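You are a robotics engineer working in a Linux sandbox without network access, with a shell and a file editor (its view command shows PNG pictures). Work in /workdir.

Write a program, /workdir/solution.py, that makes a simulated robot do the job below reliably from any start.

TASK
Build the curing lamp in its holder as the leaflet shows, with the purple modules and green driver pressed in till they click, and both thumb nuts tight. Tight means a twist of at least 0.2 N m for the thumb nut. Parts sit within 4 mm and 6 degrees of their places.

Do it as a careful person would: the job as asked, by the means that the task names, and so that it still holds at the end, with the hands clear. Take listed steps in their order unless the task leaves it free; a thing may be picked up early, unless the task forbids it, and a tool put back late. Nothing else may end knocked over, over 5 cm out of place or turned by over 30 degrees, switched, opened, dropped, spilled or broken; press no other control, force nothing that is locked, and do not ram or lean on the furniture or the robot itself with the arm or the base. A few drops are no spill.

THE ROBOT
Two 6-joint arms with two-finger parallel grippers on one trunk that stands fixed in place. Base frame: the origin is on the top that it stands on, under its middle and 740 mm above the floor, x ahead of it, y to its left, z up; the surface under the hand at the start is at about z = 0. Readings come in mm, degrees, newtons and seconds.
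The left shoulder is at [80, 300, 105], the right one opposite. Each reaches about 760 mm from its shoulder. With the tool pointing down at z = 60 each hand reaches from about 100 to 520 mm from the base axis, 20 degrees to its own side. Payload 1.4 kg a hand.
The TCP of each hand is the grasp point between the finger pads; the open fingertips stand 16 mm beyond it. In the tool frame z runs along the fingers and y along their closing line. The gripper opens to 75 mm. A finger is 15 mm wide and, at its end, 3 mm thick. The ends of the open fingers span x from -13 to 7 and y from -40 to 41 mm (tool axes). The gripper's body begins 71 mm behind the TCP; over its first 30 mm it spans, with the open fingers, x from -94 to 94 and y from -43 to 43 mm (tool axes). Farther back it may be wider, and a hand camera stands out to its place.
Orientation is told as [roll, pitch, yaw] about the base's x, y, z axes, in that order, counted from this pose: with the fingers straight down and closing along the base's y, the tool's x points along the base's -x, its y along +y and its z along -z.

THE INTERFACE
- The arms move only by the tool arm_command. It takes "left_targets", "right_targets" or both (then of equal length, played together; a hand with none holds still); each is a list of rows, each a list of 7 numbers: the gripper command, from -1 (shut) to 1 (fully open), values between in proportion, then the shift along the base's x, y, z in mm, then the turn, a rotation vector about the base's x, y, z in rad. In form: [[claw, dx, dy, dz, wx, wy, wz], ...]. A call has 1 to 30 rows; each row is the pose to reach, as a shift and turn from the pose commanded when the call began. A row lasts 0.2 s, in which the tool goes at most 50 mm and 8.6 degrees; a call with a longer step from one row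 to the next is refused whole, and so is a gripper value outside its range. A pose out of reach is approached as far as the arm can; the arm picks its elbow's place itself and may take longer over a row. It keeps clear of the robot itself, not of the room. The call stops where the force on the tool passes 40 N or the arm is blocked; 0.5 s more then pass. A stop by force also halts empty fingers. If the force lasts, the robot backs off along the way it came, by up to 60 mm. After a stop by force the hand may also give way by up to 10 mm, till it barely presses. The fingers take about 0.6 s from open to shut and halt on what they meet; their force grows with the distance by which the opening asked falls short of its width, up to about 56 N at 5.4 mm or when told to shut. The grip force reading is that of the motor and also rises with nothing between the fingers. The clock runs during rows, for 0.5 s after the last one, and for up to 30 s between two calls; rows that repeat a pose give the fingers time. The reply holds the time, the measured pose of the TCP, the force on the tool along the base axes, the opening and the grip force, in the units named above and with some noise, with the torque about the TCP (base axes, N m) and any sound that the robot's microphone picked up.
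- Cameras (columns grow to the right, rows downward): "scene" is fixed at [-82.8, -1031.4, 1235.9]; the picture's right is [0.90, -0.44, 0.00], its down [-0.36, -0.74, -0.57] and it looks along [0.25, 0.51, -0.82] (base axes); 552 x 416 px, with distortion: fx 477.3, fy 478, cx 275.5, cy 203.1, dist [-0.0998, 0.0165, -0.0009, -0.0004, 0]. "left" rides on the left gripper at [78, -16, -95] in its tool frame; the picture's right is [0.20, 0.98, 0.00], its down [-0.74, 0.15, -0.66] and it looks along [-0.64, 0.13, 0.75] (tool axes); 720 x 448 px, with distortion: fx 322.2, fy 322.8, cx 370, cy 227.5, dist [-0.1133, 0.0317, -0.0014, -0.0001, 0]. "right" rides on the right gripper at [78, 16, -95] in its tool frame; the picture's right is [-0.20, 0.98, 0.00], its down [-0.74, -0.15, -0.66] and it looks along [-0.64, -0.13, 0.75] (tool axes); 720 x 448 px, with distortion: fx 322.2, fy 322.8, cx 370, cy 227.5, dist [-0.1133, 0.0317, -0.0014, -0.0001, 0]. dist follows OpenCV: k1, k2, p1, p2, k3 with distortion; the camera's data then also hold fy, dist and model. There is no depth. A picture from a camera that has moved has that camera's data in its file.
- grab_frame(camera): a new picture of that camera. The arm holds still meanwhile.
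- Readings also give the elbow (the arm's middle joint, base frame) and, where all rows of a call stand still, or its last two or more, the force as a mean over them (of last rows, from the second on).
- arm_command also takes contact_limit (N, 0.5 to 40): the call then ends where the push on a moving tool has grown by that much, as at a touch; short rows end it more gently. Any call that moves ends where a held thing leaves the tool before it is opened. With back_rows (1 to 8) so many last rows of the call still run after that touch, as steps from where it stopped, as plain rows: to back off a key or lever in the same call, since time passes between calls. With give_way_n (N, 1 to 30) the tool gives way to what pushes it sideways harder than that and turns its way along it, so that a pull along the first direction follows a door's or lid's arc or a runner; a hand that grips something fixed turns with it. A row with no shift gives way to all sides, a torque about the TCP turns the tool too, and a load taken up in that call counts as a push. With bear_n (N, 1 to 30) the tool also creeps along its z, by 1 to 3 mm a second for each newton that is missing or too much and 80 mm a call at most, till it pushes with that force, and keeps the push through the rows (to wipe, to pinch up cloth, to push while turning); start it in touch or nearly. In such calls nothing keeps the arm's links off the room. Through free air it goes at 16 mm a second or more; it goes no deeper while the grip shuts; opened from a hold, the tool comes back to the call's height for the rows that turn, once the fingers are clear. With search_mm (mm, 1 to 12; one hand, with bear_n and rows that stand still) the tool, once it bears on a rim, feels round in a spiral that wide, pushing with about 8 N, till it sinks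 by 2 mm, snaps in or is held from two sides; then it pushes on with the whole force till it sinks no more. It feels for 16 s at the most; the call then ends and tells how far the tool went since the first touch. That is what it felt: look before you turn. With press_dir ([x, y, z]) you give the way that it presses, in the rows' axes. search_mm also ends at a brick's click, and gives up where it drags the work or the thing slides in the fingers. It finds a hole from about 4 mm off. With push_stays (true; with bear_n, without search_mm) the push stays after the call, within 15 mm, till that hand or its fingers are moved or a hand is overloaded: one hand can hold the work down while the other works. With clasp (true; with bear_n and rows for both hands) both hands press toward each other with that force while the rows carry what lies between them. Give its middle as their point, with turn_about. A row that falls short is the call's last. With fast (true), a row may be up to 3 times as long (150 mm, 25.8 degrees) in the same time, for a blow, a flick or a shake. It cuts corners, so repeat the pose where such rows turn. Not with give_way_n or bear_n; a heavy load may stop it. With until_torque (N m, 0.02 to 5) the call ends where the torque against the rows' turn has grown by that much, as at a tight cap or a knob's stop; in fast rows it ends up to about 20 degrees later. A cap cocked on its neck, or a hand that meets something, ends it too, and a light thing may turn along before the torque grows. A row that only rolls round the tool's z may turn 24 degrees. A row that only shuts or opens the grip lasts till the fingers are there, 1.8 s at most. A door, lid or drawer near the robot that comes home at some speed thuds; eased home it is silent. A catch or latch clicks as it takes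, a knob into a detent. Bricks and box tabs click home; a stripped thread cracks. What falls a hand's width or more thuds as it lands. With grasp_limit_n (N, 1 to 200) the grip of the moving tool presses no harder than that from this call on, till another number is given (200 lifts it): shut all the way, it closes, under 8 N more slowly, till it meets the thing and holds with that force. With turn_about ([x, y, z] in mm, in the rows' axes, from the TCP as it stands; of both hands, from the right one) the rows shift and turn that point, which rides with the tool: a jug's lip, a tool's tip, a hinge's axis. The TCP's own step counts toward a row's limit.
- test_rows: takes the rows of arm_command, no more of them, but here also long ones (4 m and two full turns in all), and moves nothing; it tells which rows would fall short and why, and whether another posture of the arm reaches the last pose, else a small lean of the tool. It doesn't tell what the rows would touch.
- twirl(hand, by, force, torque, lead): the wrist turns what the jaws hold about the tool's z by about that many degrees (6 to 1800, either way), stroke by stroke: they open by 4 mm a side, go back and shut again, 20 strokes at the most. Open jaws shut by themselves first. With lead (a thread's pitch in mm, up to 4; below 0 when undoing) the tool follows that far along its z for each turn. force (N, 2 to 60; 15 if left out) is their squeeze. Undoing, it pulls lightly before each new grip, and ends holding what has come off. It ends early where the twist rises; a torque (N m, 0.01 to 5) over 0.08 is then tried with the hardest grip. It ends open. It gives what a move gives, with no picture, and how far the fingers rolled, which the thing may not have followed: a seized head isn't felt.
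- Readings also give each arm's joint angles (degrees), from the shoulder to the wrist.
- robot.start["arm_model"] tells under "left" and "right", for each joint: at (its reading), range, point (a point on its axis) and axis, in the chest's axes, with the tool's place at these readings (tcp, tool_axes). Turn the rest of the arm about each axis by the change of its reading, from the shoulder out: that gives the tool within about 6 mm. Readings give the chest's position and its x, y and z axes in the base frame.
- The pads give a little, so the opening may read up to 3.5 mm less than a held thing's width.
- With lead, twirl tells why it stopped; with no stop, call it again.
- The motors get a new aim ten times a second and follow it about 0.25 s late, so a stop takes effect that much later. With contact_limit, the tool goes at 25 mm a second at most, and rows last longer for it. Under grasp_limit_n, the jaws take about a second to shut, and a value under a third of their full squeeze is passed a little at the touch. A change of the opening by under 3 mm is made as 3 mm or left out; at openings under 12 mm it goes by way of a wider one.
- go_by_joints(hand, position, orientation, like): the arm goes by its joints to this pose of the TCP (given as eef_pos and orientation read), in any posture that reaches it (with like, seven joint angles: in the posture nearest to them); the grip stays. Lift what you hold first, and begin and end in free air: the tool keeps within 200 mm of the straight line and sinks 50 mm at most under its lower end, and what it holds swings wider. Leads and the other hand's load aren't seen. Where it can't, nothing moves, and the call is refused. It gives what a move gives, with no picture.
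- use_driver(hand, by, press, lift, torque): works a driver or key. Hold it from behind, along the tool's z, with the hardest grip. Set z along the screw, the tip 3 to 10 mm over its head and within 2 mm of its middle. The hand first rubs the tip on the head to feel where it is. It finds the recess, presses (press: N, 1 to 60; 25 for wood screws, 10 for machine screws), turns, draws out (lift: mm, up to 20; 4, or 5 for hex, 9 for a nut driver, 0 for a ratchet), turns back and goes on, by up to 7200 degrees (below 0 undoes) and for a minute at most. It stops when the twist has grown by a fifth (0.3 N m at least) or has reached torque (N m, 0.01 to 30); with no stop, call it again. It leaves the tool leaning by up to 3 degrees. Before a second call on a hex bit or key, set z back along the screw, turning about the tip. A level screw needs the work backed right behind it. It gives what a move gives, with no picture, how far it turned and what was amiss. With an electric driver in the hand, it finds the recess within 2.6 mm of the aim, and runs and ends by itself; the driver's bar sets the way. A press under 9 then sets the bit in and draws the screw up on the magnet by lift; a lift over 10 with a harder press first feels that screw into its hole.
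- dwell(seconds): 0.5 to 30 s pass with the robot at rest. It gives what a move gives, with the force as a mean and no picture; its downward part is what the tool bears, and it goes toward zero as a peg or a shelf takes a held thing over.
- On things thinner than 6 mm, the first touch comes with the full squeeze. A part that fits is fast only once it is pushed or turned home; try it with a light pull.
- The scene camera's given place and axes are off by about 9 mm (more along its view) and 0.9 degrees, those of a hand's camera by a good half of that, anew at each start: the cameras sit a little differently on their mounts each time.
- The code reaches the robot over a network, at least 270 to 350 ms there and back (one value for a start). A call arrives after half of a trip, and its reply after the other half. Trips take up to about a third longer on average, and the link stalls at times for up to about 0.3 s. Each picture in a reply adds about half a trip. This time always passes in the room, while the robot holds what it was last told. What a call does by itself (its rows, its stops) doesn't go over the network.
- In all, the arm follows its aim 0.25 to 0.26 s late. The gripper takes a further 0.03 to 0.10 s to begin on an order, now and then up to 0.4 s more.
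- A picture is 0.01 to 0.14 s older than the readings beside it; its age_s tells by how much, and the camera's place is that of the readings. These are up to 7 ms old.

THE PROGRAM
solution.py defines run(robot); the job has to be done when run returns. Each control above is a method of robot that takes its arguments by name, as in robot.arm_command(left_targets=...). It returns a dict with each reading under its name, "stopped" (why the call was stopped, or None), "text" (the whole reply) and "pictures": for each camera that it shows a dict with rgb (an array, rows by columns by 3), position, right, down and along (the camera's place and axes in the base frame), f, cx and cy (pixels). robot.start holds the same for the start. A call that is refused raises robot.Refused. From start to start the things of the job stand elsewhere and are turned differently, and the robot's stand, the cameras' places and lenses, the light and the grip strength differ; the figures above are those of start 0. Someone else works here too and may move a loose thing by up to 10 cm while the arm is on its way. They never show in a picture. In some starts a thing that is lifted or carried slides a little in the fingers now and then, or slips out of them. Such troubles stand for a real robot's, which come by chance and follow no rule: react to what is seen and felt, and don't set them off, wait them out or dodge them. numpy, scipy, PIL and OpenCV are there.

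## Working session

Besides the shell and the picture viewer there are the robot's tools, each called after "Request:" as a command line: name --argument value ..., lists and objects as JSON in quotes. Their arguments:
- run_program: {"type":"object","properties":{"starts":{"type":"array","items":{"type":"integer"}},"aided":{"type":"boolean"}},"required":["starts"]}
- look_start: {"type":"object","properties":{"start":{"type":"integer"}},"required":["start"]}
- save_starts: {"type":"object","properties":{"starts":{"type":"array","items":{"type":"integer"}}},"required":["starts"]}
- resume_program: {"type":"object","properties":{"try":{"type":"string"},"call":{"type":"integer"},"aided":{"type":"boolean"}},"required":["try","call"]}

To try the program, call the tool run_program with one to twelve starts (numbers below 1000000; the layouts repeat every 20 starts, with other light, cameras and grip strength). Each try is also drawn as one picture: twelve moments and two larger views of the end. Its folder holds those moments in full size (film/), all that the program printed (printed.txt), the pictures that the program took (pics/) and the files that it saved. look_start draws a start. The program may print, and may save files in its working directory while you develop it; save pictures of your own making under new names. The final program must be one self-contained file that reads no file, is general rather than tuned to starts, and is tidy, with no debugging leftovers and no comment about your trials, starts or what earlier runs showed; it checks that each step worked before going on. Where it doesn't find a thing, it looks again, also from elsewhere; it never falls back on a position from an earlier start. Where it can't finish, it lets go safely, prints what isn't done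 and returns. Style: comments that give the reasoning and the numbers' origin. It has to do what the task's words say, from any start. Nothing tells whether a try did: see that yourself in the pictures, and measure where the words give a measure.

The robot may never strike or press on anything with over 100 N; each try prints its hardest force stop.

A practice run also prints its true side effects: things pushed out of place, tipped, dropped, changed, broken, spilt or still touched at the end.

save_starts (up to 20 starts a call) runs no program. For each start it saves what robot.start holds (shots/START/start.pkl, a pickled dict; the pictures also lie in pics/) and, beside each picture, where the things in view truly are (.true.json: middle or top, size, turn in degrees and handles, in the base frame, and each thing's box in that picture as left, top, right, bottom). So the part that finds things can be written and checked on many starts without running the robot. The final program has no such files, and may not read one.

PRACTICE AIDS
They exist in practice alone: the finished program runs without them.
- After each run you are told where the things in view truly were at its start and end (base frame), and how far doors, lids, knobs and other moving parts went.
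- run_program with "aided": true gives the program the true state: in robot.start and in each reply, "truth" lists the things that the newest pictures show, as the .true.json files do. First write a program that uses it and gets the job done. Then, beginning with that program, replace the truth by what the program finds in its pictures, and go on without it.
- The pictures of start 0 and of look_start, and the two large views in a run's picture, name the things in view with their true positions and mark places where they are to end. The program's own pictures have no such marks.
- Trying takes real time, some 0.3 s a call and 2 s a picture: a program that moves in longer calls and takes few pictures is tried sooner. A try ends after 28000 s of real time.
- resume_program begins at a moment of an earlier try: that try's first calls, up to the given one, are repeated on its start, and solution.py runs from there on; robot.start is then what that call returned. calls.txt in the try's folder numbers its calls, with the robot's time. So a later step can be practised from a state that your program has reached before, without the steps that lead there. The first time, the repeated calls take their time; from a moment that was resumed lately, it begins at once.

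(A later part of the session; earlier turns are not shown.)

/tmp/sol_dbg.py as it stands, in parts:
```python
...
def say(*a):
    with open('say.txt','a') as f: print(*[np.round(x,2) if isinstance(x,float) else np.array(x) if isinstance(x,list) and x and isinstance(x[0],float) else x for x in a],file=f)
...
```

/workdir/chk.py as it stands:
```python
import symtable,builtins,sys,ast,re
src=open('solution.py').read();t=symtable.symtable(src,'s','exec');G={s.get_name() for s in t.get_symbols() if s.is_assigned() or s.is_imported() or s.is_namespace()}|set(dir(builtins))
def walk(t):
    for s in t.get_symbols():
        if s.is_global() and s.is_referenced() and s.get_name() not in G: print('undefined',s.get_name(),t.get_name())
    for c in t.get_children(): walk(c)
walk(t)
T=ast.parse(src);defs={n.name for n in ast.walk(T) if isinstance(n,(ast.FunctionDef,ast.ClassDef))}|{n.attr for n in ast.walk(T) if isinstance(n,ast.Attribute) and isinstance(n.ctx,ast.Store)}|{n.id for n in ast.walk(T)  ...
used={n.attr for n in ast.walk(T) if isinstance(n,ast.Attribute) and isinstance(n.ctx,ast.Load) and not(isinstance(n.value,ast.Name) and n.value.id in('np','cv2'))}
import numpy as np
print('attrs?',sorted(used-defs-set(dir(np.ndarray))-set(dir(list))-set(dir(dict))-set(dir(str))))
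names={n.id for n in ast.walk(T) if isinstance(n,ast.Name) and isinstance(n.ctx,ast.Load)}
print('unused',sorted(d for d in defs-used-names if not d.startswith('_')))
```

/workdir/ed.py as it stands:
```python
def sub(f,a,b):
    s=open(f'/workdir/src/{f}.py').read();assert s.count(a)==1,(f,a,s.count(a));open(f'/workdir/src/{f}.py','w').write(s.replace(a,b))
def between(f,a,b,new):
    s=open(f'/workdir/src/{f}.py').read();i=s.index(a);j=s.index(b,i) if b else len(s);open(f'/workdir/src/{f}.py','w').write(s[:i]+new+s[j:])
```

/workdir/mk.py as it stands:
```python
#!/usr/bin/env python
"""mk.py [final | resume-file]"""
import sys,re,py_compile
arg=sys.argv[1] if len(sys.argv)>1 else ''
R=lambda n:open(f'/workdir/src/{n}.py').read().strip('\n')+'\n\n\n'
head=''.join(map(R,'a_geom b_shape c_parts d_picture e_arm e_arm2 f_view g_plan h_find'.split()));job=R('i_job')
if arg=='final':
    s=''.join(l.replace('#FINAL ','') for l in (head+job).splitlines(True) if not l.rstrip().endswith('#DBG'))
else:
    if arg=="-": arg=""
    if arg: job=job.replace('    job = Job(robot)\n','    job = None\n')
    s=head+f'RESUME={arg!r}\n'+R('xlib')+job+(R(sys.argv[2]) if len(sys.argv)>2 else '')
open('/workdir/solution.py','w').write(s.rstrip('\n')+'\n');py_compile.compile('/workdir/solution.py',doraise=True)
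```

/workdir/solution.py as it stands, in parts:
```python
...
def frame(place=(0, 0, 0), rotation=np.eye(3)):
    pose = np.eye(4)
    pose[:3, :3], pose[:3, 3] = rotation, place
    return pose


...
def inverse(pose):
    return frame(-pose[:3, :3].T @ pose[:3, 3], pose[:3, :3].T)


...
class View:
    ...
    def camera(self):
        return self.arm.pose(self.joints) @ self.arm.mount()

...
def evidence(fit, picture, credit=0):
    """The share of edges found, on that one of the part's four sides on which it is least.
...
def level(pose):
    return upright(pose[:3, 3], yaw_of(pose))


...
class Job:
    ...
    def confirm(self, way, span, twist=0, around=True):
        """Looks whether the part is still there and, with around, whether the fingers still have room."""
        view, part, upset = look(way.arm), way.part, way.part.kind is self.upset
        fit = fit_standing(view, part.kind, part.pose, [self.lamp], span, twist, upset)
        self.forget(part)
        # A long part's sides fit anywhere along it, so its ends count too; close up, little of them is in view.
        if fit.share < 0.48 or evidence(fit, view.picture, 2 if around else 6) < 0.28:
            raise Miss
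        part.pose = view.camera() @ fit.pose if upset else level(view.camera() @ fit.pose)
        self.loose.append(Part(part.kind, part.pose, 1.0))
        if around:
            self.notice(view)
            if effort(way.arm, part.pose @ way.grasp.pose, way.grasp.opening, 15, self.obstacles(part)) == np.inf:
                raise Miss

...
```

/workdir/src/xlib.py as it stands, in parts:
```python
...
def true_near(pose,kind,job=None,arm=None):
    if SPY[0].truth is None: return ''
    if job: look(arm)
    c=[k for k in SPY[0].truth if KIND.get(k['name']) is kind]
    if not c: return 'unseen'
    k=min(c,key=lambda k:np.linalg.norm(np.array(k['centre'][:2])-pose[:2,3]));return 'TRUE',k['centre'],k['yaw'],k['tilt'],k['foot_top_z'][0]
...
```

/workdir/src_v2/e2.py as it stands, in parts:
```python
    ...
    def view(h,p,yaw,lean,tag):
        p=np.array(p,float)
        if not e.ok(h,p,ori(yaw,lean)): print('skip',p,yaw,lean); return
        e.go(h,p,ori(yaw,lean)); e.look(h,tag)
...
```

```bash
cd /workdir; ls runs/047_start308; cat src/xlib.py; cat ov.sh
```

```text
calls.txt
film
film.png
log.pkl
pics
printed.txt
s102.pkl
s137.pkl
s162.pkl
s185.pkl
s223.pkl
s24.pkl
s266.pkl
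s322.pkl
s351.pkl
s421.pkl
s50.pkl
s77.pkl
say.txt
solution.py
import pickle,io,os,time
np.set_printoptions(precision=1,suppress=True,linewidth=200)
LOG=[];CALLS=[0];SPY=[None];OUT=[]
KIND={'light module':MODULE,'reflector':REFLECTOR,'thumb nut':NUT,'driver block':DRIVER,'lamp housing':HOUSING,'glare hood':HOOD,'rod lens':LENS}
class Spy:
    def __init__(s,robot): s.r=robot;s.start=robot.start;s.Refused=robot.Refused;s.truth=robot.start.get('truth');SPY[0]=s;s.clock=0;s.job=None;LOG.append(('start',robot.start))
    def __getattr__(s,n):
        def f(**k):
            t=time.time();r=getattr(s.r,n)(**k);CALLS[0]+=1;s.clock=r.get('clock',s.clock)
            if r.get('truth'): s.truth=r['truth']
            LOG.append(('call',CALLS[0],n,k,{a:b for a,b in r.items() if a!='pictures'},time.time()-t))
            extra=[l for l in r['text'].split('\n') if not l.startswith(('left','right','clock','chest'))]
            if extra and n!='grab_frame' and extra!=['heard: snap']: say('!!',CALLS[0],'|'.join(extra)[:200])
            if n=='grab_frame':
                j=s.job;a=j.link.arms[k['camera']=='left']
                LOG.append(['pic',a.side,'',dict(call=CALLS[0],reply={q:b for q,b in j.link.reply.items() if q!='pictures'},joints=a.joints.copy(),errors=a.errors.copy(),lamp=None if j.lamp is None else j.lamp.pose,done=len(STEPS)-len(j.steps),load=None if a.load is None else (a.load.kind.name,a.load.grip,a.load.taken),loose=[(p.kind.name,p.pose) for p in j.loose]),r['pictures'][a.side],r.get('truth')])
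            return r
        return f
def say(*a):
    with open('say.txt','a') as f: print(*[np.round(x,2) if isinstance(x,float) else np.array(x) if isinstance(x,list) and x and isinstance(x[0],float) else x for x in a],file=f)
def note(*a): LOG.append(('note',CALLS[0])+a)
def mark(tag): [l for l in LOG if l[0]=='pic'][-1][2]=tag
INJECT=[]
def inject(job):
    if INJECT: e=INJECT.pop(0);say('INJECT',e);job.lamp.pose=job.lamp.pose@frame((0,MIDDLE,0))@upright((*e[:2],0),e[2])@frame((0,-MIDDLE,0))
def stamp(): return f'call {CALLS[0]} t {SPY[0].clock} cpu {time.process_time():.0f}'
def true_near(pose,kind,job=None,arm=None):
    if SPY[0].truth is None: return ''
    if job: look(arm)
    c=[k for k in SPY[0].truth if KIND.get(k['name']) is kind]
    if not c: return 'unseen'
    k=min(c,key=lambda k:np.linalg.norm(np.array(k['centre'][:2])-pose[:2,3]));return 'TRUE',k['centre'],k['yaw'],k['tilt'],k['foot_top_z'][0]
SHARED={n:globals()[n] for n in 'MODULE DRIVER REFLECTOR HOUSING LENS HOOD NUT BASE LAMP CAMERA'.split()}
SHARED.update({n+'.shape':k.shape for n,k in list(SHARED.items())[:7]})
def save(job):
    class P(pickle.Pickler):
        def persistent_id(s,o):
            if isinstance(o,Spy): return 'robot'
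            if isinstance(o,type) and globals().get(o.__name__) is o and o.__module__==Spy.__module__: return o.__name__
            for n,v in SHARED.items():
                if v is o: return n
    with open(f's{CALLS[0]}.pkl','wb') as f: P(f).dump((CALLS[0],job))
def restore(job,robot):
    if RESUME:
        class U(pickle.Unpickler):
            def persistent_load(s,p): return robot if p=='robot' else SHARED.get(p) or globals()[p]
        CALLS[0],job=U(open(RESUME,'rb')).load()
        job.upset=getattr(job,'upset',None);job.twists=getattr(job,'twists',[]);job.loose.sort(key=lambda p:-p.merit)
        job.lamp.shape.members=[(s.blank() if s is REFLECTOR.shape else s,p) for s,p in job.lamp.shape.members]
        for a in job.link.arms: a.trim=getattr(a,'trim',np.zeros(6))
    robot.job=job;return job
def finish(job):
    LOG.append(('end',[a.errors for a in job.link.arms],job.calibration.lamp))
    pickle.dump(LOG,open('log.pkl','wb'));print('left',len(job.steps),stamp())
#!/bin/sh
for d in runs/$1_*; do e=$(grep -E "^(NOT|AGAIN|PUT|LOST|SNAG|BAD|REPLAN|NO WAY|SURVEY|REFUSED|SEARCH|RIGHT)" $d/say.txt | cut -d' ' -f1-2 | sort | uniq -c | tr -s ' ' | tr '\n' ';'); echo "${d#runs/} snaps $(grep -c '^press [0-9]* True' $d/say.txt) tight $(grep '^tight' $d/say.txt | awk '{if($2>0.35)printf "%s ",$2}')|$e"; done; grep -H -E "^(LOST|PUT|BAD|SNAG|NOT SEATED)" runs/$1_*/say.txt | cut -c6-200
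```

```bash
cd /workdir; for f in $(ls -d runs/04[0-4]_* runs/047_* runs/03[5-9]_* 2>/dev/null); do [ -f $f/say.txt ] && awk -v f=$f '/^== /{kind=$2" "$3} /^refit 3 /{print f, kind, $0}' $f/say.txt; done | grep -E "lens|hood|housing" | sed 's/[][]/ /g' | awk '{print $1,$3,$6,$7,$8,$10}' | sort -k2,2 -k5,5n | awk '($5<0.6)|| ($6>3)||($6<-3)' | head -100
```

```text
runs/047_start308 lens 0.8 130 0.41 12.7
runs/043_start211 lens 0.93 148 0.57 3.9
runs/043_start216 lens 0.96 156 0.75 3.7
runs/043_start213 right 0.75 174 0.27 1.8
runs/036_start111 right 0.81 167 0.29 -0.4
runs/036_start99 right 0.73 161 0.29 -0.4
runs/036_start77 right 0.76 172 0.33 0.5
runs/043_start211 right 0.86 181 0.36 -1.1
runs/043_start214 right 0.78 174 0.38 -0.1
runs/043_start217 right 0.77 163 0.41 -0.4
runs/036_start94 right 0.85 182 0.43 -0.1
runs/039_start95 right 0.85 187 0.47 0.7
runs/036_start97 right 0.84 185 0.5 0.2
runs/036_start75 right 0.77 202 0.55 0.6
runs/036_start95 right 0.84 186 0.56 0.6
runs/047_start52019 right 0.74 188 0.56 0.9
runs/043_start214 right 0.78 208 0.58 0.7
```

```bash
cd /workdir; cat > /tmp/e.py <<'EOF'
from ed import *
sub('i_job', """        if fit.share < 0.48 or evidence(fit, view.picture, 2 if around else 6) < 0.28:
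            say('NOT THERE', true_near(part.pose, part.kind))  #DBG
            raise Miss
        part.pose = view.camera() @ fit.pose if upset else level(view.camera() @ fit.pose)
""", """        found, sure = view.camera() @ fit.pose, evidence(fit, view.picture, 2 if around else 6)
        if fit.share < 0.48 or sure < 0.28:
            say('NOT THERE', true_near(part.pose, part.kind))  #DBG
            raise Miss
        if part.kind.long and not around and evidence(fit, view.picture, 2) < 0.5:  # the last look told more of them
            found = found @ frame(-Y * (inverse(part.pose) @ found)[1, 3])
        part.pose = found if upset else level(found)
""")
EOF
PYTHONPATH=. python /tmp/e.py; ./mk.py final; python chk.py; awk 'length>120' solution.py; grep -n "def confirm" -A22 solution.py; wc -l solution.py; md5sum solution.py; cp solution.py final_c.py
```

```text
attrs? ['Refused', 'as_euler', 'as_matrix', 'as_rotvec', 'equations', 'from_euler', 'from_matrix', 'grab_frame', 'inv', 'matrix_rank', 'neighbors', 'norm', 'simplices']
unused ['run']
1712:    def confirm(self, way, span, twist=0, around=True):
1713-        """Looks whether the part is still there and, with around, whether the fingers still have room."""
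1714-        view, part, upset = look(way.arm), way.part, way.part.kind is self.upset
1715-        fit = fit_standing(view, part.kind, part.pose, [self.lamp], span, twist, upset)
1716-        self.forget(part)
1717-        # A long part's sides fit anywhere along it, so its ends count too; close up, little of them is in view.
1718-        found, sure = view.camera() @ fit.pose, evidence(fit, view.picture, 2 if around else 6)
1719-        if fit.share < 0.48 or sure < 0.28:
1720-            raise Miss
1721-        if part.kind.long and not around and evidence(fit, view.picture, 2) < 0.5:  # the last look told more of them
1722-            found = found @ frame(-Y * (inverse(part.pose) @ found)[1, 3])
1723-        part.pose = found if upset else level(found)
1724-        self.loose.append(Part(part.kind, part.pose, 1.0))
1725-        if around:
1726-            self.notice(view)
1727-            if effort(way.arm, part.pose @ way.grasp.pose, way.grasp.opening, 15, self.obstacles(part)) == np.inf:
1728-                raise Miss
1729-
1730-    def pick(self, way):
1731-        """Takes the part. It may be moved at any time, so the hand looks three times on its way down."""
1732-        arm, part, grasp = way.arm, way.part, way.grasp
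1733-        part.pose = way.origin
1734-
1944 solution.py
1faf2d33d0a2a2c25d6366144200109a  solution.py
```

```bash
cd /workdir; cat > /tmp/e.py <<'EOF'
from ed import *
sub('i_job', """        found, sure = view.camera() @ fit.pose, evidence(fit, view.picture, 2 if around else 6)
        if fit.share < 0.48 or sure < 0.28:
            say('NOT THERE', true_near(part.pose, part.kind))  #DBG
            raise Miss
        if part.kind.long and not around and evidence(fit, view.picture, 2) < 0.5:  # the last look told more of them
            found = found @ frame(-Y * (inverse(part.pose) @ found)[1, 3])
""", """        if fit.share < 0.48 or evidence(fit, view.picture, 2 if around else 6) < 0.28:
            say('NOT THERE', true_near(part.pose, part.kind))  #DBG
            raise Miss
        found = view.camera() @ fit.pose
        if part.kind.long and not around and evidence(fit, view.picture, 2) < 0.5:
            found = found @ frame(-Y * (inverse(part.pose) @ found)[1, 3])  # lengthwise, the look before knew better
""")
EOF
PYTHONPATH=. python /tmp/e.py; ./mk.py final; python chk.py; awk 'length>120' solution.py; grep -n "def confirm" -A17 solution.py; wc -l solution.py; md5sum solution.py; cp solution.py final_c.py
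```

```text
attrs? ['Refused', 'as_euler', 'as_matrix', 'as_rotvec', 'equations', 'from_euler', 'from_matrix', 'grab_frame', 'inv', 'matrix_rank', 'neighbors', 'norm', 'simplices']
unused ['run']
1712:    def confirm(self, way, span, twist=0, around=True):
1713-        """Looks whether the part is still there and, with around, whether the fingers still have room."""
1714-        view, part, upset = look(way.arm), way.part, way.part.kind is self.upset
1715-        fit = fit_standing(view, part.kind, part.pose, [self.lamp], span, twist, upset)
1716-        self.forget(part)
1717-        # A long part's sides fit anywhere along it, so its ends count too; close up, little of them is in view.
1718-        if fit.share < 0.48 or evidence(fit, view.picture, 2 if around else 6) < 0.28:
1719-            raise Miss
1720-        found = view.camera() @ fit.pose
1721-        if part.kind.long and not around and evidence(fit, view.picture, 2) < 0.5:
1722-            found = found @ frame(-Y * (inverse(part.pose) @ found)[1, 3])  # lengthwise, the look before knew better
1723-        part.pose = found if upset else level(found)
1724-        self.loose.append(Part(part.kind, part.pose, 1.0))
1725-        if around:
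1726-            self.notice(view)
1727-            if effort(way.arm, part.pose @ way.grasp.pose, way.grasp.opening, 15, self.obstacles(part)) == np.inf:
1728-                raise Miss
1729-
1944 solution.py
aa301630a8f455859a2cffe55d7f3ab1  solution.py
```

Request:
run_program --starts '[400,401,402,403,404,405,406,407,408,409,413,419]'

```text
start 400: the program ran to its end; ended at 1060 s after 444 calls; force stops 0; side effects: none; picture: runs/049_start400/film.png
truly, at the start (base frame, mm): reflector middle [297.0, 132.0, 18.0], turned -109.0 degrees; reflector middle [275.0, 66.0, 18.0], turned -109.0 degrees; reflector middle [252.0, -1.0, 18.0], turned -109.0 degrees; lamp housing middle [345.0, 42.0, 32.0], turned -109.0 degrees; rod lens middle [322.0, -670.0, 22.0], turned 1.0 degrees; glare hood middle [393.0, -669.0, 16.0], turned -89.0 degrees; light module middle [234.0, 154.0, 11.0], turned -109.0 degrees; light module middle [211.0, 87.0, 11.0], turned -109.0 degrees; light module middle [189.0, 21.0, 11.0], turned -109.0 degrees; thumb nut middle [252.0, -677.0, 12.0], turned -89.0 degrees; thumb nut middle [254.0, -747.0, 12.0], turned -89.0 degrees; driver block middle [255.0, -597.0, 22.0], turned -89.0 degrees; finned lamp base middle [310.0, -300.0, 60.0], turned -90.0 degrees; leaflet middle [618.0, -400.0, 133.0], turned -76.0 degrees; kitting tray middle [282.0, 63.0, 7.0], turned -109.0 degrees; lens cradle middle [322.0, -670.0, 12.0], turned -89.0 degrees
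truly, at the end (base frame, mm): reflector middle [310.0, -234.0, 65.0], turned 160.0 degrees; reflector middle [311.0, -274.0, 65.0], turned -140.0 degrees; reflector middle [311.0, -313.0, 65.0], turned -155.0 degrees; lamp housing middle [311.0, -274.0, 74.0], turned -90.0 degrees; rod lens middle [311.0, -275.0, 92.0], turned 0.0 degrees; glare hood middle [312.0, -273.0, 96.0], turned 90.0 degrees; light module middle [311.0, -234.0, 53.0], turned 175.0 degrees; light module middle [311.0, -314.0, 53.0], turned -168.0 degrees; light module middle [311.0, -274.0, 53.0], turned -138.0 degrees; thumb nut middle [310.0, -352.0, 116.0], turned -23.0 degrees; thumb nut middle [311.0, -196.0, 116.0], turned -53.0 degrees; driver block middle [310.0, -399.0, 64.0], turned -90.0 degrees; lens cradle middle [322.0, -670.0, 12.0], turned -89.0 degrees; kitting tray middle [327.0, -670.0, 7.0], turned -89.0 degrees; finned lamp base middle [311.0, -299.0, 60.0], turned -90.0 degrees
Done: 4 clicks heard, nuts tightened to 0.37 0.47 N m

start 401: the program ran to its end; ended at 1073 s after 439 calls; force stops 0; side effects: none; picture: runs/049_start401/film.png
truly, at the start (base frame, mm): reflector middle [244.0, 84.0, 18.0], turned -60.0 degrees; reflector middle [279.0, 24.0, 18.0], turned -60.0 degrees; lamp housing middle [343.0, 61.0, 32.0], turned -60.0 degrees; rod lens middle [279.0, -649.0, 22.0], turned -2.0 degrees; glare hood middle [350.0, -652.0, 16.0], turned -93.0 degrees; light module middle [186.0, 51.0, 11.0], turned -60.0 degrees; light module middle [221.0, -10.0, 11.0], turned -60.0 degrees; thumb nut middle [209.0, -650.0, 12.0], turned -93.0 degrees; thumb nut middle [206.0, -720.0, 12.0], turned -93.0 degrees; driver block middle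 [218.0, -571.0, 22.0], turned -93.0 degrees; finned lamp base middle [310.0, -300.0, 60.0], turned -90.0 degrees; leaflet middle [604.0, -257.0, 133.0], turned -89.0 degrees; kitting tray middle [286.0, 28.0, 7.0], turned -60.0 degrees; lens cradle middle [279.0, -649.0, 12.0], turned -93.0 degrees; kitting tray middle [284.0, -649.0, 7.0], turned -93.0 degrees
truly, at the end (base frame, mm): reflector middle [312.0, -274.0, 65.0], turned -165.0 degrees; reflector middle [312.0, -314.0, 65.0], turned -120.0 degrees; lamp housing middle [311.0, -275.0, 74.0], turned -90.0 degrees; rod lens middle [311.0, -274.0, 92.0], turned -177.0 degrees; glare hood middle [312.0, -275.0, 95.0], turned 90.0 degrees; light module middle [311.0, -314.0, 53.0], turned -117.0 degrees; light module middle [311.0, -274.0, 53.0], turned -90.0 degrees; light module middle [311.0, -234.0, 53.0], turned -75.0 degrees; thumb nut middle [311.0, -352.0, 115.0], turned -135.0 degrees; thumb nut middle [311.0, -196.0, 115.0], turned -110.0 degrees; driver block middle [310.0, -399.0, 64.0], turned -90.0 degrees; lens cradle middle [279.0, -649.0, 12.0], turned -93.0 degrees; kitting tray middle [284.0, -649.0, 7.0], turned -93.0 degrees; finned lamp base middle [311.0, -299.0, 60.0], turned -90.0 degrees
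Done: 4 clicks heard, nuts tightened to 0.43 0.42 N m

start 402: the program ran to its end; ended at 1156 s after 476 calls; force stops 0; side effects: none; picture: runs/049_start402/film.png
truly, at the start (base frame, mm): reflector middle [331.0, 313.0, 18.0], turned -106.0 degrees; reflector middle [311.0, 246.0, 18.0], turned -106.0 degrees; reflector middle [292.0, 179.0, 18.0], turned -106.0 degrees; lamp housing middle [382.0, 225.0, 32.0], turned -106.0 degrees; rod lens middle [307.0, -425.0, 22.0], turned -14.0 degrees; glare hood middle [376.0, -443.0, 16.0], turned -104.0 degrees; light module middle [267.0, 332.0, 11.0], turned -106.0 degrees; light module middle [247.0, 265.0, 11.0], turned -106.0 degrees; light module middle [227.0, 198.0, 11.0], turned -106.0 degrees; thumb nut middle [238.0, -413.0, 12.0], turned -104.0 degrees; thumb nut middle [221.0, -481.0, 12.0], turned -104.0 degrees; driver block middle [262.0, -337.0, 22.0], turned -104.0 degrees; kitting tray middle [319.0, 244.0, 7.0], turned -106.0 degrees; lens cradle middle [307.0, -425.0, 12.0], turned -104.0 degrees; kitting tray middle [312.0, -427.0, 7.0], turned -104.0 degrees; finned lamp base middle [310.0, -100.0, 60.0], turned -90.0 degrees
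truly, at the end (base frame, mm): lamp housing middle [311.0, -75.0, 74.0], turned 90.0 degrees; rod lens middle [311.0, -74.0, 92.0], turned -1.0 degrees; glare hood middle [311.0, -74.0, 95.0], turned -90.0 degrees; thumb nut middle [311.0, 4.0, 115.0], turned -134.0 degrees; thumb nut middle [311.0, -152.0, 115.0], turned -135.0 degrees; driver block middle [311.0, -199.0, 64.0], turned -90.0 degrees; lens cradle middle [306.0, -425.0, 12.0], turned -104.0 degrees; kitting tray middle [312.0, -427.0, 7.0], turned -104.0 degrees; kitting tray middle [319.0, 244.0, 7.0], turned -106.0 degrees
Done: 4 clicks heard, nuts tightened to 0.46 0.4 N m

start 403: the program ran to its end; ended at 1029 s after 431 calls; force stops 0; side effects: none; picture: runs/049_start403/film.png
truly, at the start (base frame, mm): reflector middle [266.0, 125.0, 18.0], turned -71.0 degrees; reflector middle [288.0, 58.0, 18.0], turned -71.0 degrees; reflector middle [310.0, -8.0, 18.0], turned -71.0 degrees; lamp housing middle [358.0, 82.0, 32.0], turned -71.0 degrees; rod lens middle [272.0, -625.0, 22.0], turned -23.0 degrees; glare hood middle [337.0, -653.0, 16.0], turned -113.0 degrees; light module middle [202.0, 104.0, 11.0], turned -71.0 degrees; light module middle [225.0, 37.0, 11.0], turned -71.0 degrees; light module middle [247.0, -29.0, 11.0], turned -71.0 degrees; thumb nut middle [178.0, -667.0, 12.0], turned -113.0 degrees; finned lamp base middle [310.0, -300.0, 60.0], turned -90.0 degrees; leaflet middle [615.0, -311.0, 133.0], turned -79.0 degrees; kitting tray middle [296.0, 61.0, 7.0], turned -71.0 degrees; kitting tray middle [276.0, -627.0, 7.0], turned -113.0 degrees
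truly, at the end (base frame, mm): reflector middle [311.0, -274.0, 65.0], turned -162.0 degrees; reflector middle [311.0, -314.0, 65.0], turned -116.0 degrees; reflector middle [311.0, -234.0, 65.0], turned -147.0 degrees; lamp housing middle [311.0, -275.0, 74.0], turned -90.0 degrees; rod lens middle [311.0, -276.0, 92.0], turned -180.0 degrees; glare hood middle [312.0, -276.0, 96.0], turned 90.0 degrees; light module middle [311.0, -234.0, 53.0], turned -86.0 degrees; light module middle [310.0, -314.0, 53.0], turned -116.0 degrees; light module middle [311.0, -274.0, 53.0], turned -86.0 degrees; thumb nut middle [311.0, -196.0, 116.0], turned -8.0 degrees; thumb nut middle [310.0, -352.0, 116.0], turned -32.0 degrees; driver block middle [310.0, -399.0, 64.0], turned -91.0 degrees; lens cradle middle [271.0, -625.0, 12.0], turned -113.0 degrees; kitting tray middle [276.0, -627.0, 7.0], turned -113.0 degrees; finned lamp base middle [310.0, -299.0, 60.0], turned -90.0 degrees
Done: 4 clicks heard, nuts tightened to 0.46 0.36 N m

start 404: the program ran to its end; ended at 1119 s after 473 calls; force stops 0; side effects: none; picture: runs/049_start404/film.png
truly, at the start (base frame, mm): reflector middle [315.0, 379.0, 18.0], turned -103.0 degrees; reflector middle [299.0, 311.0, 18.0], turned -103.0 degrees; reflector middle [282.0, 243.0, 18.0], turned -103.0 degrees; lamp housing middle [371.0, 294.0, 32.0], turned -103.0 degrees; rod lens middle [308.0, -360.0, 22.0], turned 3.0 degrees; glare hood middle [379.0, -356.0, 16.0], turned -87.0 degrees; light module middle [250.0, 395.0, 11.0], turned -103.0 degrees; light module middle [234.0, 327.0, 11.0], turned -103.0 degrees; thumb nut middle [239.0, -368.0, 12.0], turned -87.0 degrees; thumb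 nut middle [242.0, -438.0, 12.0], turned -87.0 degrees; driver block middle [240.0, -288.0, 22.0], turned -87.0 degrees; kitting tray middle [306.0, 309.0, 7.0], turned -103.0 degrees; lens cradle middle [308.0, -360.0, 12.0], turned -87.0 degrees; kitting tray middle [313.0, -360.0, 7.0], turned -87.0 degrees; leaflet middle [629.0, -113.0, 133.0], turned -75.0 degrees; finned lamp base middle [310.0, 0.0, 60.0], turned -90.0 degrees
truly, at the end (base frame, mm): lamp housing middle [311.0, 25.0, 74.0], turned 90.0 degrees; rod lens middle [311.0, 26.0, 92.0], turned -1.0 degrees; glare hood middle [312.0, 24.0, 96.0], turned -90.0 degrees; thumb nut middle [311.0, 104.0, 116.0], turned -34.0 degrees; thumb nut middle [311.0, -52.0, 116.0], turned -34.0 degrees; driver block middle [310.0, -99.0, 64.0], turned -90.0 degrees; lens cradle middle [308.0, -360.0, 12.0], turned -87.0 degrees; kitting tray middle [313.0, -360.0, 7.0], turned -87.0 degrees; kitting tray middle [306.0, 309.0, 7.0], turned -103.0 degrees
Done: 4 clicks heard, nuts tightened to 0.39 0.38 N m

start 405: the program ran to its end; ended at 1198 s after 493 calls; force stops 0; side effects: none; picture: runs/049_start405/film.png
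truly, at the start (base frame, mm): reflector middle [349.0, 441.0, 18.0], turned -93.0 degrees; reflector middle [346.0, 371.0, 18.0], turned -93.0 degrees; reflector middle [343.0, 302.0, 18.0], turned -93.0 degrees; lamp housing middle [420.0, 368.0, 32.0], turned -93.0 degrees; rod lens middle [287.0, -325.0, 22.0], turned -18.0 degrees; glare hood middle [354.0, -347.0, 16.0], turned -108.0 degrees; light module middle [282.0, 445.0, 11.0], turned -93.0 degrees; light module middle [279.0, 375.0, 11.0], turned -93.0 degrees; light module middle [276.0, 305.0, 11.0], turned -93.0 degrees; thumb nut middle [218.0, -308.0, 12.0], turned -108.0 degrees; thumb nut middle [197.0, -375.0, 12.0], turned -108.0 degrees; driver block middle [248.0, -234.0, 22.0], turned -108.0 degrees; kitting tray middle [354.0, 371.0, 7.0], turned -93.0 degrees; lens cradle middle [287.0, -325.0, 12.0], turned -108.0 degrees; kitting tray middle [291.0, -326.0, 7.0], turned -108.0 degrees; leaflet middle [600.0, -140.0, 133.0], turned -78.0 degrees
truly, at the end (base frame, mm): lamp housing middle [311.0, 25.0, 74.0], turned 90.0 degrees; rod lens middle [312.0, 26.0, 92.0], turned 0.0 degrees; glare hood middle [312.0, 25.0, 95.0], turned -90.0 degrees; thumb nut middle [311.0, -52.0, 115.0], turned 164.0 degrees; thumb nut middle [311.0, 104.0, 115.0], turned 160.0 degrees; driver block middle [311.0, -99.0, 64.0], turned -90.0 degrees; lens cradle middle [286.0, -325.0, 12.0], turned -108.0 degrees; kitting tray middle [291.0, -326.0, 7.0], turned -108.0 degrees; kitting tray middle [354.0, 371.0, 7.0], turned -93.0 degrees
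Done: 4 clicks heard, nuts tightened to 0.36 0.38 N m

start 406: the program ran to its end; ended at 1085 s after 445 calls; force stops 0; side effects: none; picture: runs/049_start406/film.png
truly, at the start (base frame, mm): reflector middle [257.0, 104.0, 18.0], turned -69.0 degrees; reflector middle [282.0, 39.0, 18.0], turned -69.0 degrees; reflector middle [307.0, -27.0, 18.0], turned -69.0 degrees; lamp housing middle [351.0, 65.0, 32.0], turned -69.0 degrees; rod lens middle [271.0, -613.0, 22.0], turned -1.0 degrees; glare hood middle [342.0, -615.0, 16.0], turned -91.0 degrees; light module middle [195.0, 80.0, 11.0], turned -69.0 degrees; light module middle [219.0, 15.0, 11.0], turned -69.0 degrees; light module middle [244.0, -51.0, 11.0], turned -69.0 degrees; thumb nut middle [201.0, -617.0, 12.0], turned -91.0 degrees; thumb nut middle [199.0, -687.0, 12.0], turned -91.0 degrees; driver block middle [207.0, -537.0, 22.0], turned -91.0 degrees; finned lamp base middle [310.0, -300.0, 60.0], turned -90.0 degrees; leaflet middle [642.0, -352.0, 133.0], turned -90.0 degrees; kitting tray middle [290.0, 41.0, 7.0], turned -69.0 degrees; lens cradle middle [271.0, -613.0, 12.0], turned -91.0 degrees
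truly, at the end (base frame, mm): reflector middle [311.0, -274.0, 65.0], turned -173.0 degrees; reflector middle [311.0, -314.0, 65.0], turned -128.0 degrees; reflector middle [311.0, -234.0, 65.0], turned -143.0 degrees; lamp housing middle [310.0, -275.0, 74.0], turned -90.0 degrees; rod lens middle [311.0, -274.0, 92.0], turned 180.0 degrees; glare hood middle [311.0, -274.0, 95.0], turned 90.0 degrees; light module middle [311.0, -234.0, 53.0], turned -99.0 degrees; light module middle [310.0, -314.0, 53.0], turned -128.0 degrees; light module middle [311.0, -274.0, 53.0], turned -128.0 degrees; thumb nut middle [310.0, -352.0, 115.0], turned -150.0 degrees; thumb nut middle [311.0, -196.0, 115.0], turned -106.0 degrees; driver block middle [310.0, -399.0, 64.0], turned -90.0 degrees; lens cradle middle [271.0, -613.0, 12.0], turned -91.0 degrees; kitting tray middle [276.0, -613.0, 7.0], turned -91.0 degrees; finned lamp base middle [310.0, -299.0, 60.0], turned -90.0 degrees
Done: 4 clicks heard, nuts tightened to 0.4 0.43 N m

start 407: the program ran to its end; ended at 1057 s after 431 calls; force stops 0; side effects: none; picture: runs/049_start407/film.png
truly, at the start (base frame, mm): reflector middle [227.0, 71.0, 18.0], turned -69.0 degrees; reflector middle [252.0, 6.0, 18.0], turned -69.0 degrees; reflector middle [278.0, -59.0, 18.0], turned -69.0 degrees; lamp housing middle [321.0, 33.0, 32.0], turned -69.0 degrees; rod lens middle [287.0, -637.0, 22.0], turned -27.0 degrees; glare hood middle [350.0, -670.0, 16.0], turned -117.0 degrees; light module middle [164.0, 47.0, 11.0], turned -69.0 degrees; light module middle [190.0, -18.0, 11.0], turned -69.0 degrees; light module middle [215.0, -84.0, 11.0], turned -69.0 degrees; thumb nut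 middle [223.0, -610.0, 12.0], turned -117.0 degrees; thumb nut middle [191.0, -672.0, 12.0], turned -117.0 degrees; driver block middle [264.0, -541.0, 22.0], turned -117.0 degrees; finned lamp base middle [310.0, -300.0, 60.0], turned -90.0 degrees; leaflet middle [620.0, -396.0, 133.0], turned -103.0 degrees; kitting tray middle [260.0, 9.0, 7.0], turned -69.0 degrees; lens cradle middle [287.0, -637.0, 12.0], turned -117.0 degrees
truly, at the end (base frame, mm): reflector middle [311.0, -314.0, 65.0], turned -115.0 degrees; reflector middle [311.0, -233.0, 65.0], turned -145.0 degrees; lamp housing middle [311.0, -275.0, 74.0], turned -90.0 degrees; rod lens middle [311.0, -274.0, 92.0], turned 0.0 degrees; glare hood middle [312.0, -274.0, 95.0], turned 90.0 degrees; light module middle [311.0, -274.0, 53.0], turned -99.0 degrees; light module middle [311.0, -234.0, 53.0], turned -84.0 degrees; thumb nut middle [311.0, -196.0, 115.0], turned -131.0 degrees; thumb nut middle [311.0, -352.0, 115.0], turned -145.0 degrees; driver block middle [311.0, -399.0, 64.0], turned -90.0 degrees; lens cradle middle [287.0, -637.0, 12.0], turned -117.0 degrees; kitting tray middle [292.0, -639.0, 7.0], turned -117.0 degrees; finned lamp base middle [311.0, -299.0, 60.0], turned -90.0 degrees
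Done: 4 clicks heard, nuts tightened to 0.38 0.37 N m

start 408: the program ran to its end; ended at 1117 s after 445 calls; force stops 0; side effects: none; picture: runs/049_start408/film.png
truly, at the start (base frame, mm): reflector middle [325.0, 128.0, 18.0], turned -90.0 degrees; reflector middle [325.0, 58.0, 18.0], turned -90.0 degrees; reflector middle [325.0, -12.0, 18.0], turned -90.0 degrees; lamp housing middle [399.0, 58.0, 32.0], turned -90.0 degrees; rod lens middle [248.0, -657.0, 22.0], turned 29.0 degrees; glare hood middle [311.0, -623.0, 16.0], turned -61.0 degrees; light module middle [258.0, 128.0, 11.0], turned -90.0 degrees; light module middle [258.0, 58.0, 11.0], turned -90.0 degrees; light module middle [258.0, -12.0, 11.0], turned -90.0 degrees; thumb nut middle [189.0, -695.0, 12.0], turned -61.0 degrees; thumb nut middle [223.0, -756.0, 12.0], turned -61.0 degrees; driver block middle [155.0, -622.0, 22.0], turned -61.0 degrees; finned lamp base middle [310.0, -300.0, 60.0], turned -90.0 degrees; leaflet middle [621.0, -207.0, 133.0], turned -94.0 degrees; kitting tray middle [333.0, 58.0, 7.0], turned -90.0 degrees; kitting tray middle [253.0, -655.0, 7.0], turned -61.0 degrees
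truly, at the end (base frame, mm): reflector middle [312.0, -234.0, 65.0], turned 179.0 degrees; reflector middle [311.0, -314.0, 65.0], turned -121.0 degrees; lamp housing middle [312.0, -275.0, 74.0], turned -90.0 degrees; rod lens middle [312.0, -275.0, 92.0], turned -179.0 degrees; glare hood middle [312.0, -275.0, 96.0], turned 90.0 degrees; light module middle [311.0, -234.0, 53.0], turned -151.0 degrees; light module middle [311.0, -314.0, 53.0], turned -136.0 degrees; light module middle [311.0, -274.0, 53.0], turned -106.0 degrees; thumb nut middle [311.0, -352.0, 116.0], turned 25.0 degrees; thumb nut middle [311.0, -196.0, 116.0], turned -7.0 degrees; driver block middle [310.0, -399.0, 64.0], turned -90.0 degrees; lens cradle middle [248.0, -657.0, 12.0], turned -61.0 degrees; kitting tray middle [253.0, -655.0, 7.0], turned -61.0 degrees; finned lamp base middle [311.0, -299.0, 60.0], turned -90.0 degrees
Done: 4 clicks heard, nuts tightened to 0.36 0.45 N m

start 409: the program ran to its end; ended at 1365 s after 500 calls; force stops 0; side effects: none; picture: runs/049_start409/film.png
truly, at the start (base frame, mm): reflector middle [252.0, 121.0, 18.0], turned -103.0 degrees; reflector middle [235.0, 53.0, 18.0], turned -103.0 degrees; reflector middle [219.0, -16.0, 18.0], turned -103.0 degrees; lamp housing middle [308.0, 36.0, 32.0], turned -103.0 degrees; rod lens middle [280.0, -674.0, 22.0], turned 32.0 degrees; glare hood middle [340.0, -637.0, 16.0], turned -58.0 degrees; light module middle [186.0, 136.0, 11.0], turned -103.0 degrees; light module middle [170.0, 68.0, 11.0], turned -103.0 degrees; light module middle [154.0, 0.0, 11.0], turned -103.0 degrees; thumb nut middle [223.0, -715.0, 12.0], turned -58.0 degrees; thumb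 nut middle [260.0, -775.0, 12.0], turned -58.0 degrees; driver block middle [185.0, -645.0, 22.0], turned -58.0 degrees; finned lamp base middle [310.0, -300.0, 60.0], turned -90.0 degrees; leaflet middle [550.0, -192.0, 133.0], turned -90.0 degrees; kitting tray middle [243.0, 51.0, 7.0], turned -103.0 degrees; kitting tray middle [284.0, -672.0, 7.0], turned -58.0 degrees
truly, at the end (base frame, mm): reflector middle [312.0, -274.0, 65.0], turned 180.0 degrees; reflector middle [312.0, -314.0, 65.0], turned 166.0 degrees; reflector middle [312.0, -234.0, 65.0], turned -164.0 degrees; lamp housing middle [312.0, -275.0, 74.0], turned -90.0 degrees; rod lens middle [311.0, -274.0, 92.0], turned 0.0 degrees; glare hood middle [311.0, -274.0, 95.0], turned 90.0 degrees; light module middle [311.0, -234.0, 53.0], turned -163.0 degrees; thumb nut middle [311.0, -352.0, 115.0], turned -104.0 degrees; thumb nut middle [311.0, -196.0, 115.0], turned -62.0 degrees; driver block middle [311.0, -399.0, 65.0], turned 92.0 degrees; lens cradle middle [280.0, -674.0, 12.0], turned -58.0 degrees; kitting tray middle [284.0, -672.0, 7.0], turned -58.0 degrees; finned lamp base middle [311.0, -299.0, 60.0], turned -90.0 degrees
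Done: 3 clicks heard, nuts tightened to 0.44 0.46 N m

start 413: the program ran to its end; ended at 1221 s after 464 calls; force stops 0; side effects: none; picture: runs/049_start413/film.png
truly, at the start (base frame, mm): reflector middle [306.0, 169.0, 18.0], turned -101.0 degrees; reflector middle [294.0, 100.0, 18.0], turned -101.0 degrees; reflector middle [281.0, 31.0, 18.0], turned -101.0 degrees; lamp housing middle [366.0, 86.0, 32.0], turned -101.0 degrees; rod lens middle [192.0, -613.0, 22.0], turned -18.0 degrees; glare hood middle [259.0, -635.0, 16.0], turned -108.0 degrees; light module middle [241.0, 181.0, 11.0], turned -101.0 degrees; light module middle [228.0, 112.0, 11.0], turned -101.0 degrees; light module middle [215.0, 43.0, 11.0], turned -101.0 degrees; thumb nut middle [123.0, -597.0, 12.0], turned -108.0 degrees; thumb nut middle [102.0, -663.0, 12.0], turned -108.0 degrees; driver block middle [153.0, -522.0, 22.0], turned -108.0 degrees; finned lamp base middle [260.0, -250.0, 60.0], turned -90.0 degrees; leaflet middle [591.0, -268.0, 133.0], turned -85.0 degrees; kitting tray middle [301.0, 98.0, 7.0], turned -101.0 degrees; lens cradle middle [192.0, -613.0, 12.0], turned -108.0 degrees
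truly, at the end (base frame, mm): reflector middle [261.0, -183.0, 65.0], turned -131.0 degrees; lamp housing middle [260.0, -225.0, 74.0], turned -90.0 degrees; rod lens middle [261.0, -224.0, 92.0], turned 0.0 degrees; glare hood middle [262.0, -225.0, 96.0], turned 90.0 degrees; thumb nut middle [261.0, -146.0, 116.0], turned 36.0 degrees; thumb nut middle [261.0, -302.0, 116.0], turned 6.0 degrees; driver block middle [261.0, -349.0, 64.0], turned 90.0 degrees; lens cradle middle [192.0, -613.0, 12.0], turned -108.0 degrees; kitting tray middle [196.0, -615.0, 7.0], turned -108.0 degrees; finned lamp base middle [261.0, -249.0, 60.0], turned -90.0 degrees
Done: 4 clicks heard, nuts tightened to 0.48 0.41 N m

start 419: the program ran to its end; ended at 1130 s after 448 calls; force stops 0; side effects: none; picture: runs/049_start419/film.png
truly, at the start (base frame, mm): reflector middle [270.0, 130.0, 18.0], turned -74.0 degrees; reflector middle [290.0, 63.0, 18.0], turned -74.0 degrees; reflector middle [309.0, -4.0, 18.0], turned -74.0 degrees; lamp housing middle [361.0, 84.0, 32.0], turned -74.0 degrees; rod lens middle [238.0, -635.0, 22.0], turned -30.0 degrees; glare hood middle [299.0, -671.0, 16.0], turned -120.0 degrees; light module middle [205.0, 111.0, 11.0], turned -74.0 degrees; light module middle [225.0, 44.0, 11.0], turned -74.0 degrees; light module middle [245.0, -23.0, 11.0], turned -74.0 degrees; thumb nut middle [175.0, -605.0, 12.0], turned -120.0 degrees; thumb nut middle [140.0, -666.0, 12.0], turned -120.0 degrees; driver block middle [219.0, -538.0, 22.0], turned -120.0 degrees; finned lamp base middle [310.0, -300.0, 60.0], turned -90.0 degrees; leaflet middle [604.0, -292.0, 133.0], turned -98.0 degrees; kitting tray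 middle [297.0, 65.0, 7.0], turned -74.0 degrees; lens cradle middle [238.0, -635.0, 12.0], turned -120.0 degrees
truly, at the end (base frame, mm): reflector middle [311.0, -233.0, 65.0], turned -163.0 degrees; reflector middle [311.0, -314.0, 65.0], turned -118.0 degrees; lamp housing middle [311.0, -275.0, 74.0], turned -90.0 degrees; rod lens middle [311.0, -274.0, 92.0], turned 2.0 degrees; glare hood middle [312.0, -275.0, 95.0], turned 90.0 degrees; light module middle [311.0, -234.0, 53.0], turned -103.0 degrees; light module middle [311.0, -314.0, 53.0], turned -117.0 degrees; light module middle [311.0, -274.0, 53.0], turned -88.0 degrees; thumb nut middle [311.0, -196.0, 116.0], turned -18.0 degrees; thumb nut middle [311.0, -352.0, 115.0], turned -141.0 degrees; driver block middle [311.0, -399.0, 64.0], turned 90.0 degrees; lens cradle middle [237.0, -635.0, 12.0], turned -120.0 degrees; kitting tray middle [242.0, -638.0, 7.0], turned -120.0 degrees; finned lamp base middle [311.0, -299.0, 60.0], turned -90.0 degrees
Done: 4 clicks heard, nuts tightened to 0.42 0.38 N m
```

```bash
cd /workdir; ls runs/049_start409; ls runs/049_start409/pics | wc -l; grep -c go_by runs/049_*/calls.txt; head -c 1500 runs/049_start409/calls.txt; echo; grep -n -i "snap\|heard" runs/049_start409/calls.txt | head -20
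```

```text
calls.txt
film
film.png
pics
printed.txt
solution.py
208
runs/049_start400/calls.txt:2
runs/049_start401/calls.txt:1
runs/049_start402/calls.txt:3
runs/049_start403/calls.txt:2
runs/049_start404/calls.txt:2
runs/049_start405/calls.txt:2
runs/049_start406/calls.txt:2
runs/049_start407/calls.txt:1
runs/049_start408/calls.txt:2
runs/049_start409/calls.txt:3
runs/049_start413/calls.txt:2
runs/049_start419/calls.txt:2
1 4.7 s arm_command
2 7.4 s arm_command
3 7.7 s grab_frame
4 11.1 s arm_command
5 11.5 s grab_frame
6 14.1 s arm_command
7 14.6 s grab_frame
8 21.1 s arm_command
9 21.4 s grab_frame
10 24.2 s arm_command
11 24.6 s grab_frame
12 28.6 s arm_command
13 34.9 s arm_command
14 35.4 s grab_frame
15 37.4 s arm_command
16 37.9 s grab_frame
17 40.9 s arm_command
18 41.2 s grab_frame
19 44.2 s arm_command
20 44.6 s grab_frame
21 47.5 s arm_command
22 47.9 s grab_frame
23 50.8 s arm_command
24 51.2 s grab_frame
25 87.3 s arm_command
26 94.2 s arm_command
27 96.1 s arm_command
28 96.5 s grab_frame
29 107.5 s arm_command
30 110.3 s arm_command
31 110.8 s grab_frame
32 120.2 s arm_command
33 121.9 s arm_command
34 122.3 s grab_frame
35 125.4 s arm_command
36 127.2 s arm_command
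37 133.3 s arm_command
38 133.8 s grab_frame
39 137.2 s arm_command
40 137.5 s grab_frame
41 140.1 s arm_command
42 142.2 s arm_command
43 143.7 s arm_command
44 145.2 s arm_command
45 147.2 s arm_command
46 148.2 s arm_command
47 149.8 s arm_command
48 151.0 s arm_command
49 151.4 s grab_frame
50 157.1 s arm_command
51 157.5 s grab_frame
52 168.5 s arm_command
53 171.4 s arm_command
54 171.8 s grab_frame
55 181.2 s arm_command
56 182.9 s arm_command
57 183.2 s grab_frame
58 186.4 s arm_command
59 187.7 s arm_command
60 192.6 s arm_command
61 192.9 s grab_frame
62 196.2 s arm_command
63 196.7 s grab_frame
64 199.9 s arm_command
65 202.2 s arm_command
66 204.0 s arm_command
67 205.5 s arm_command
68 207.1 s arm_comman
```

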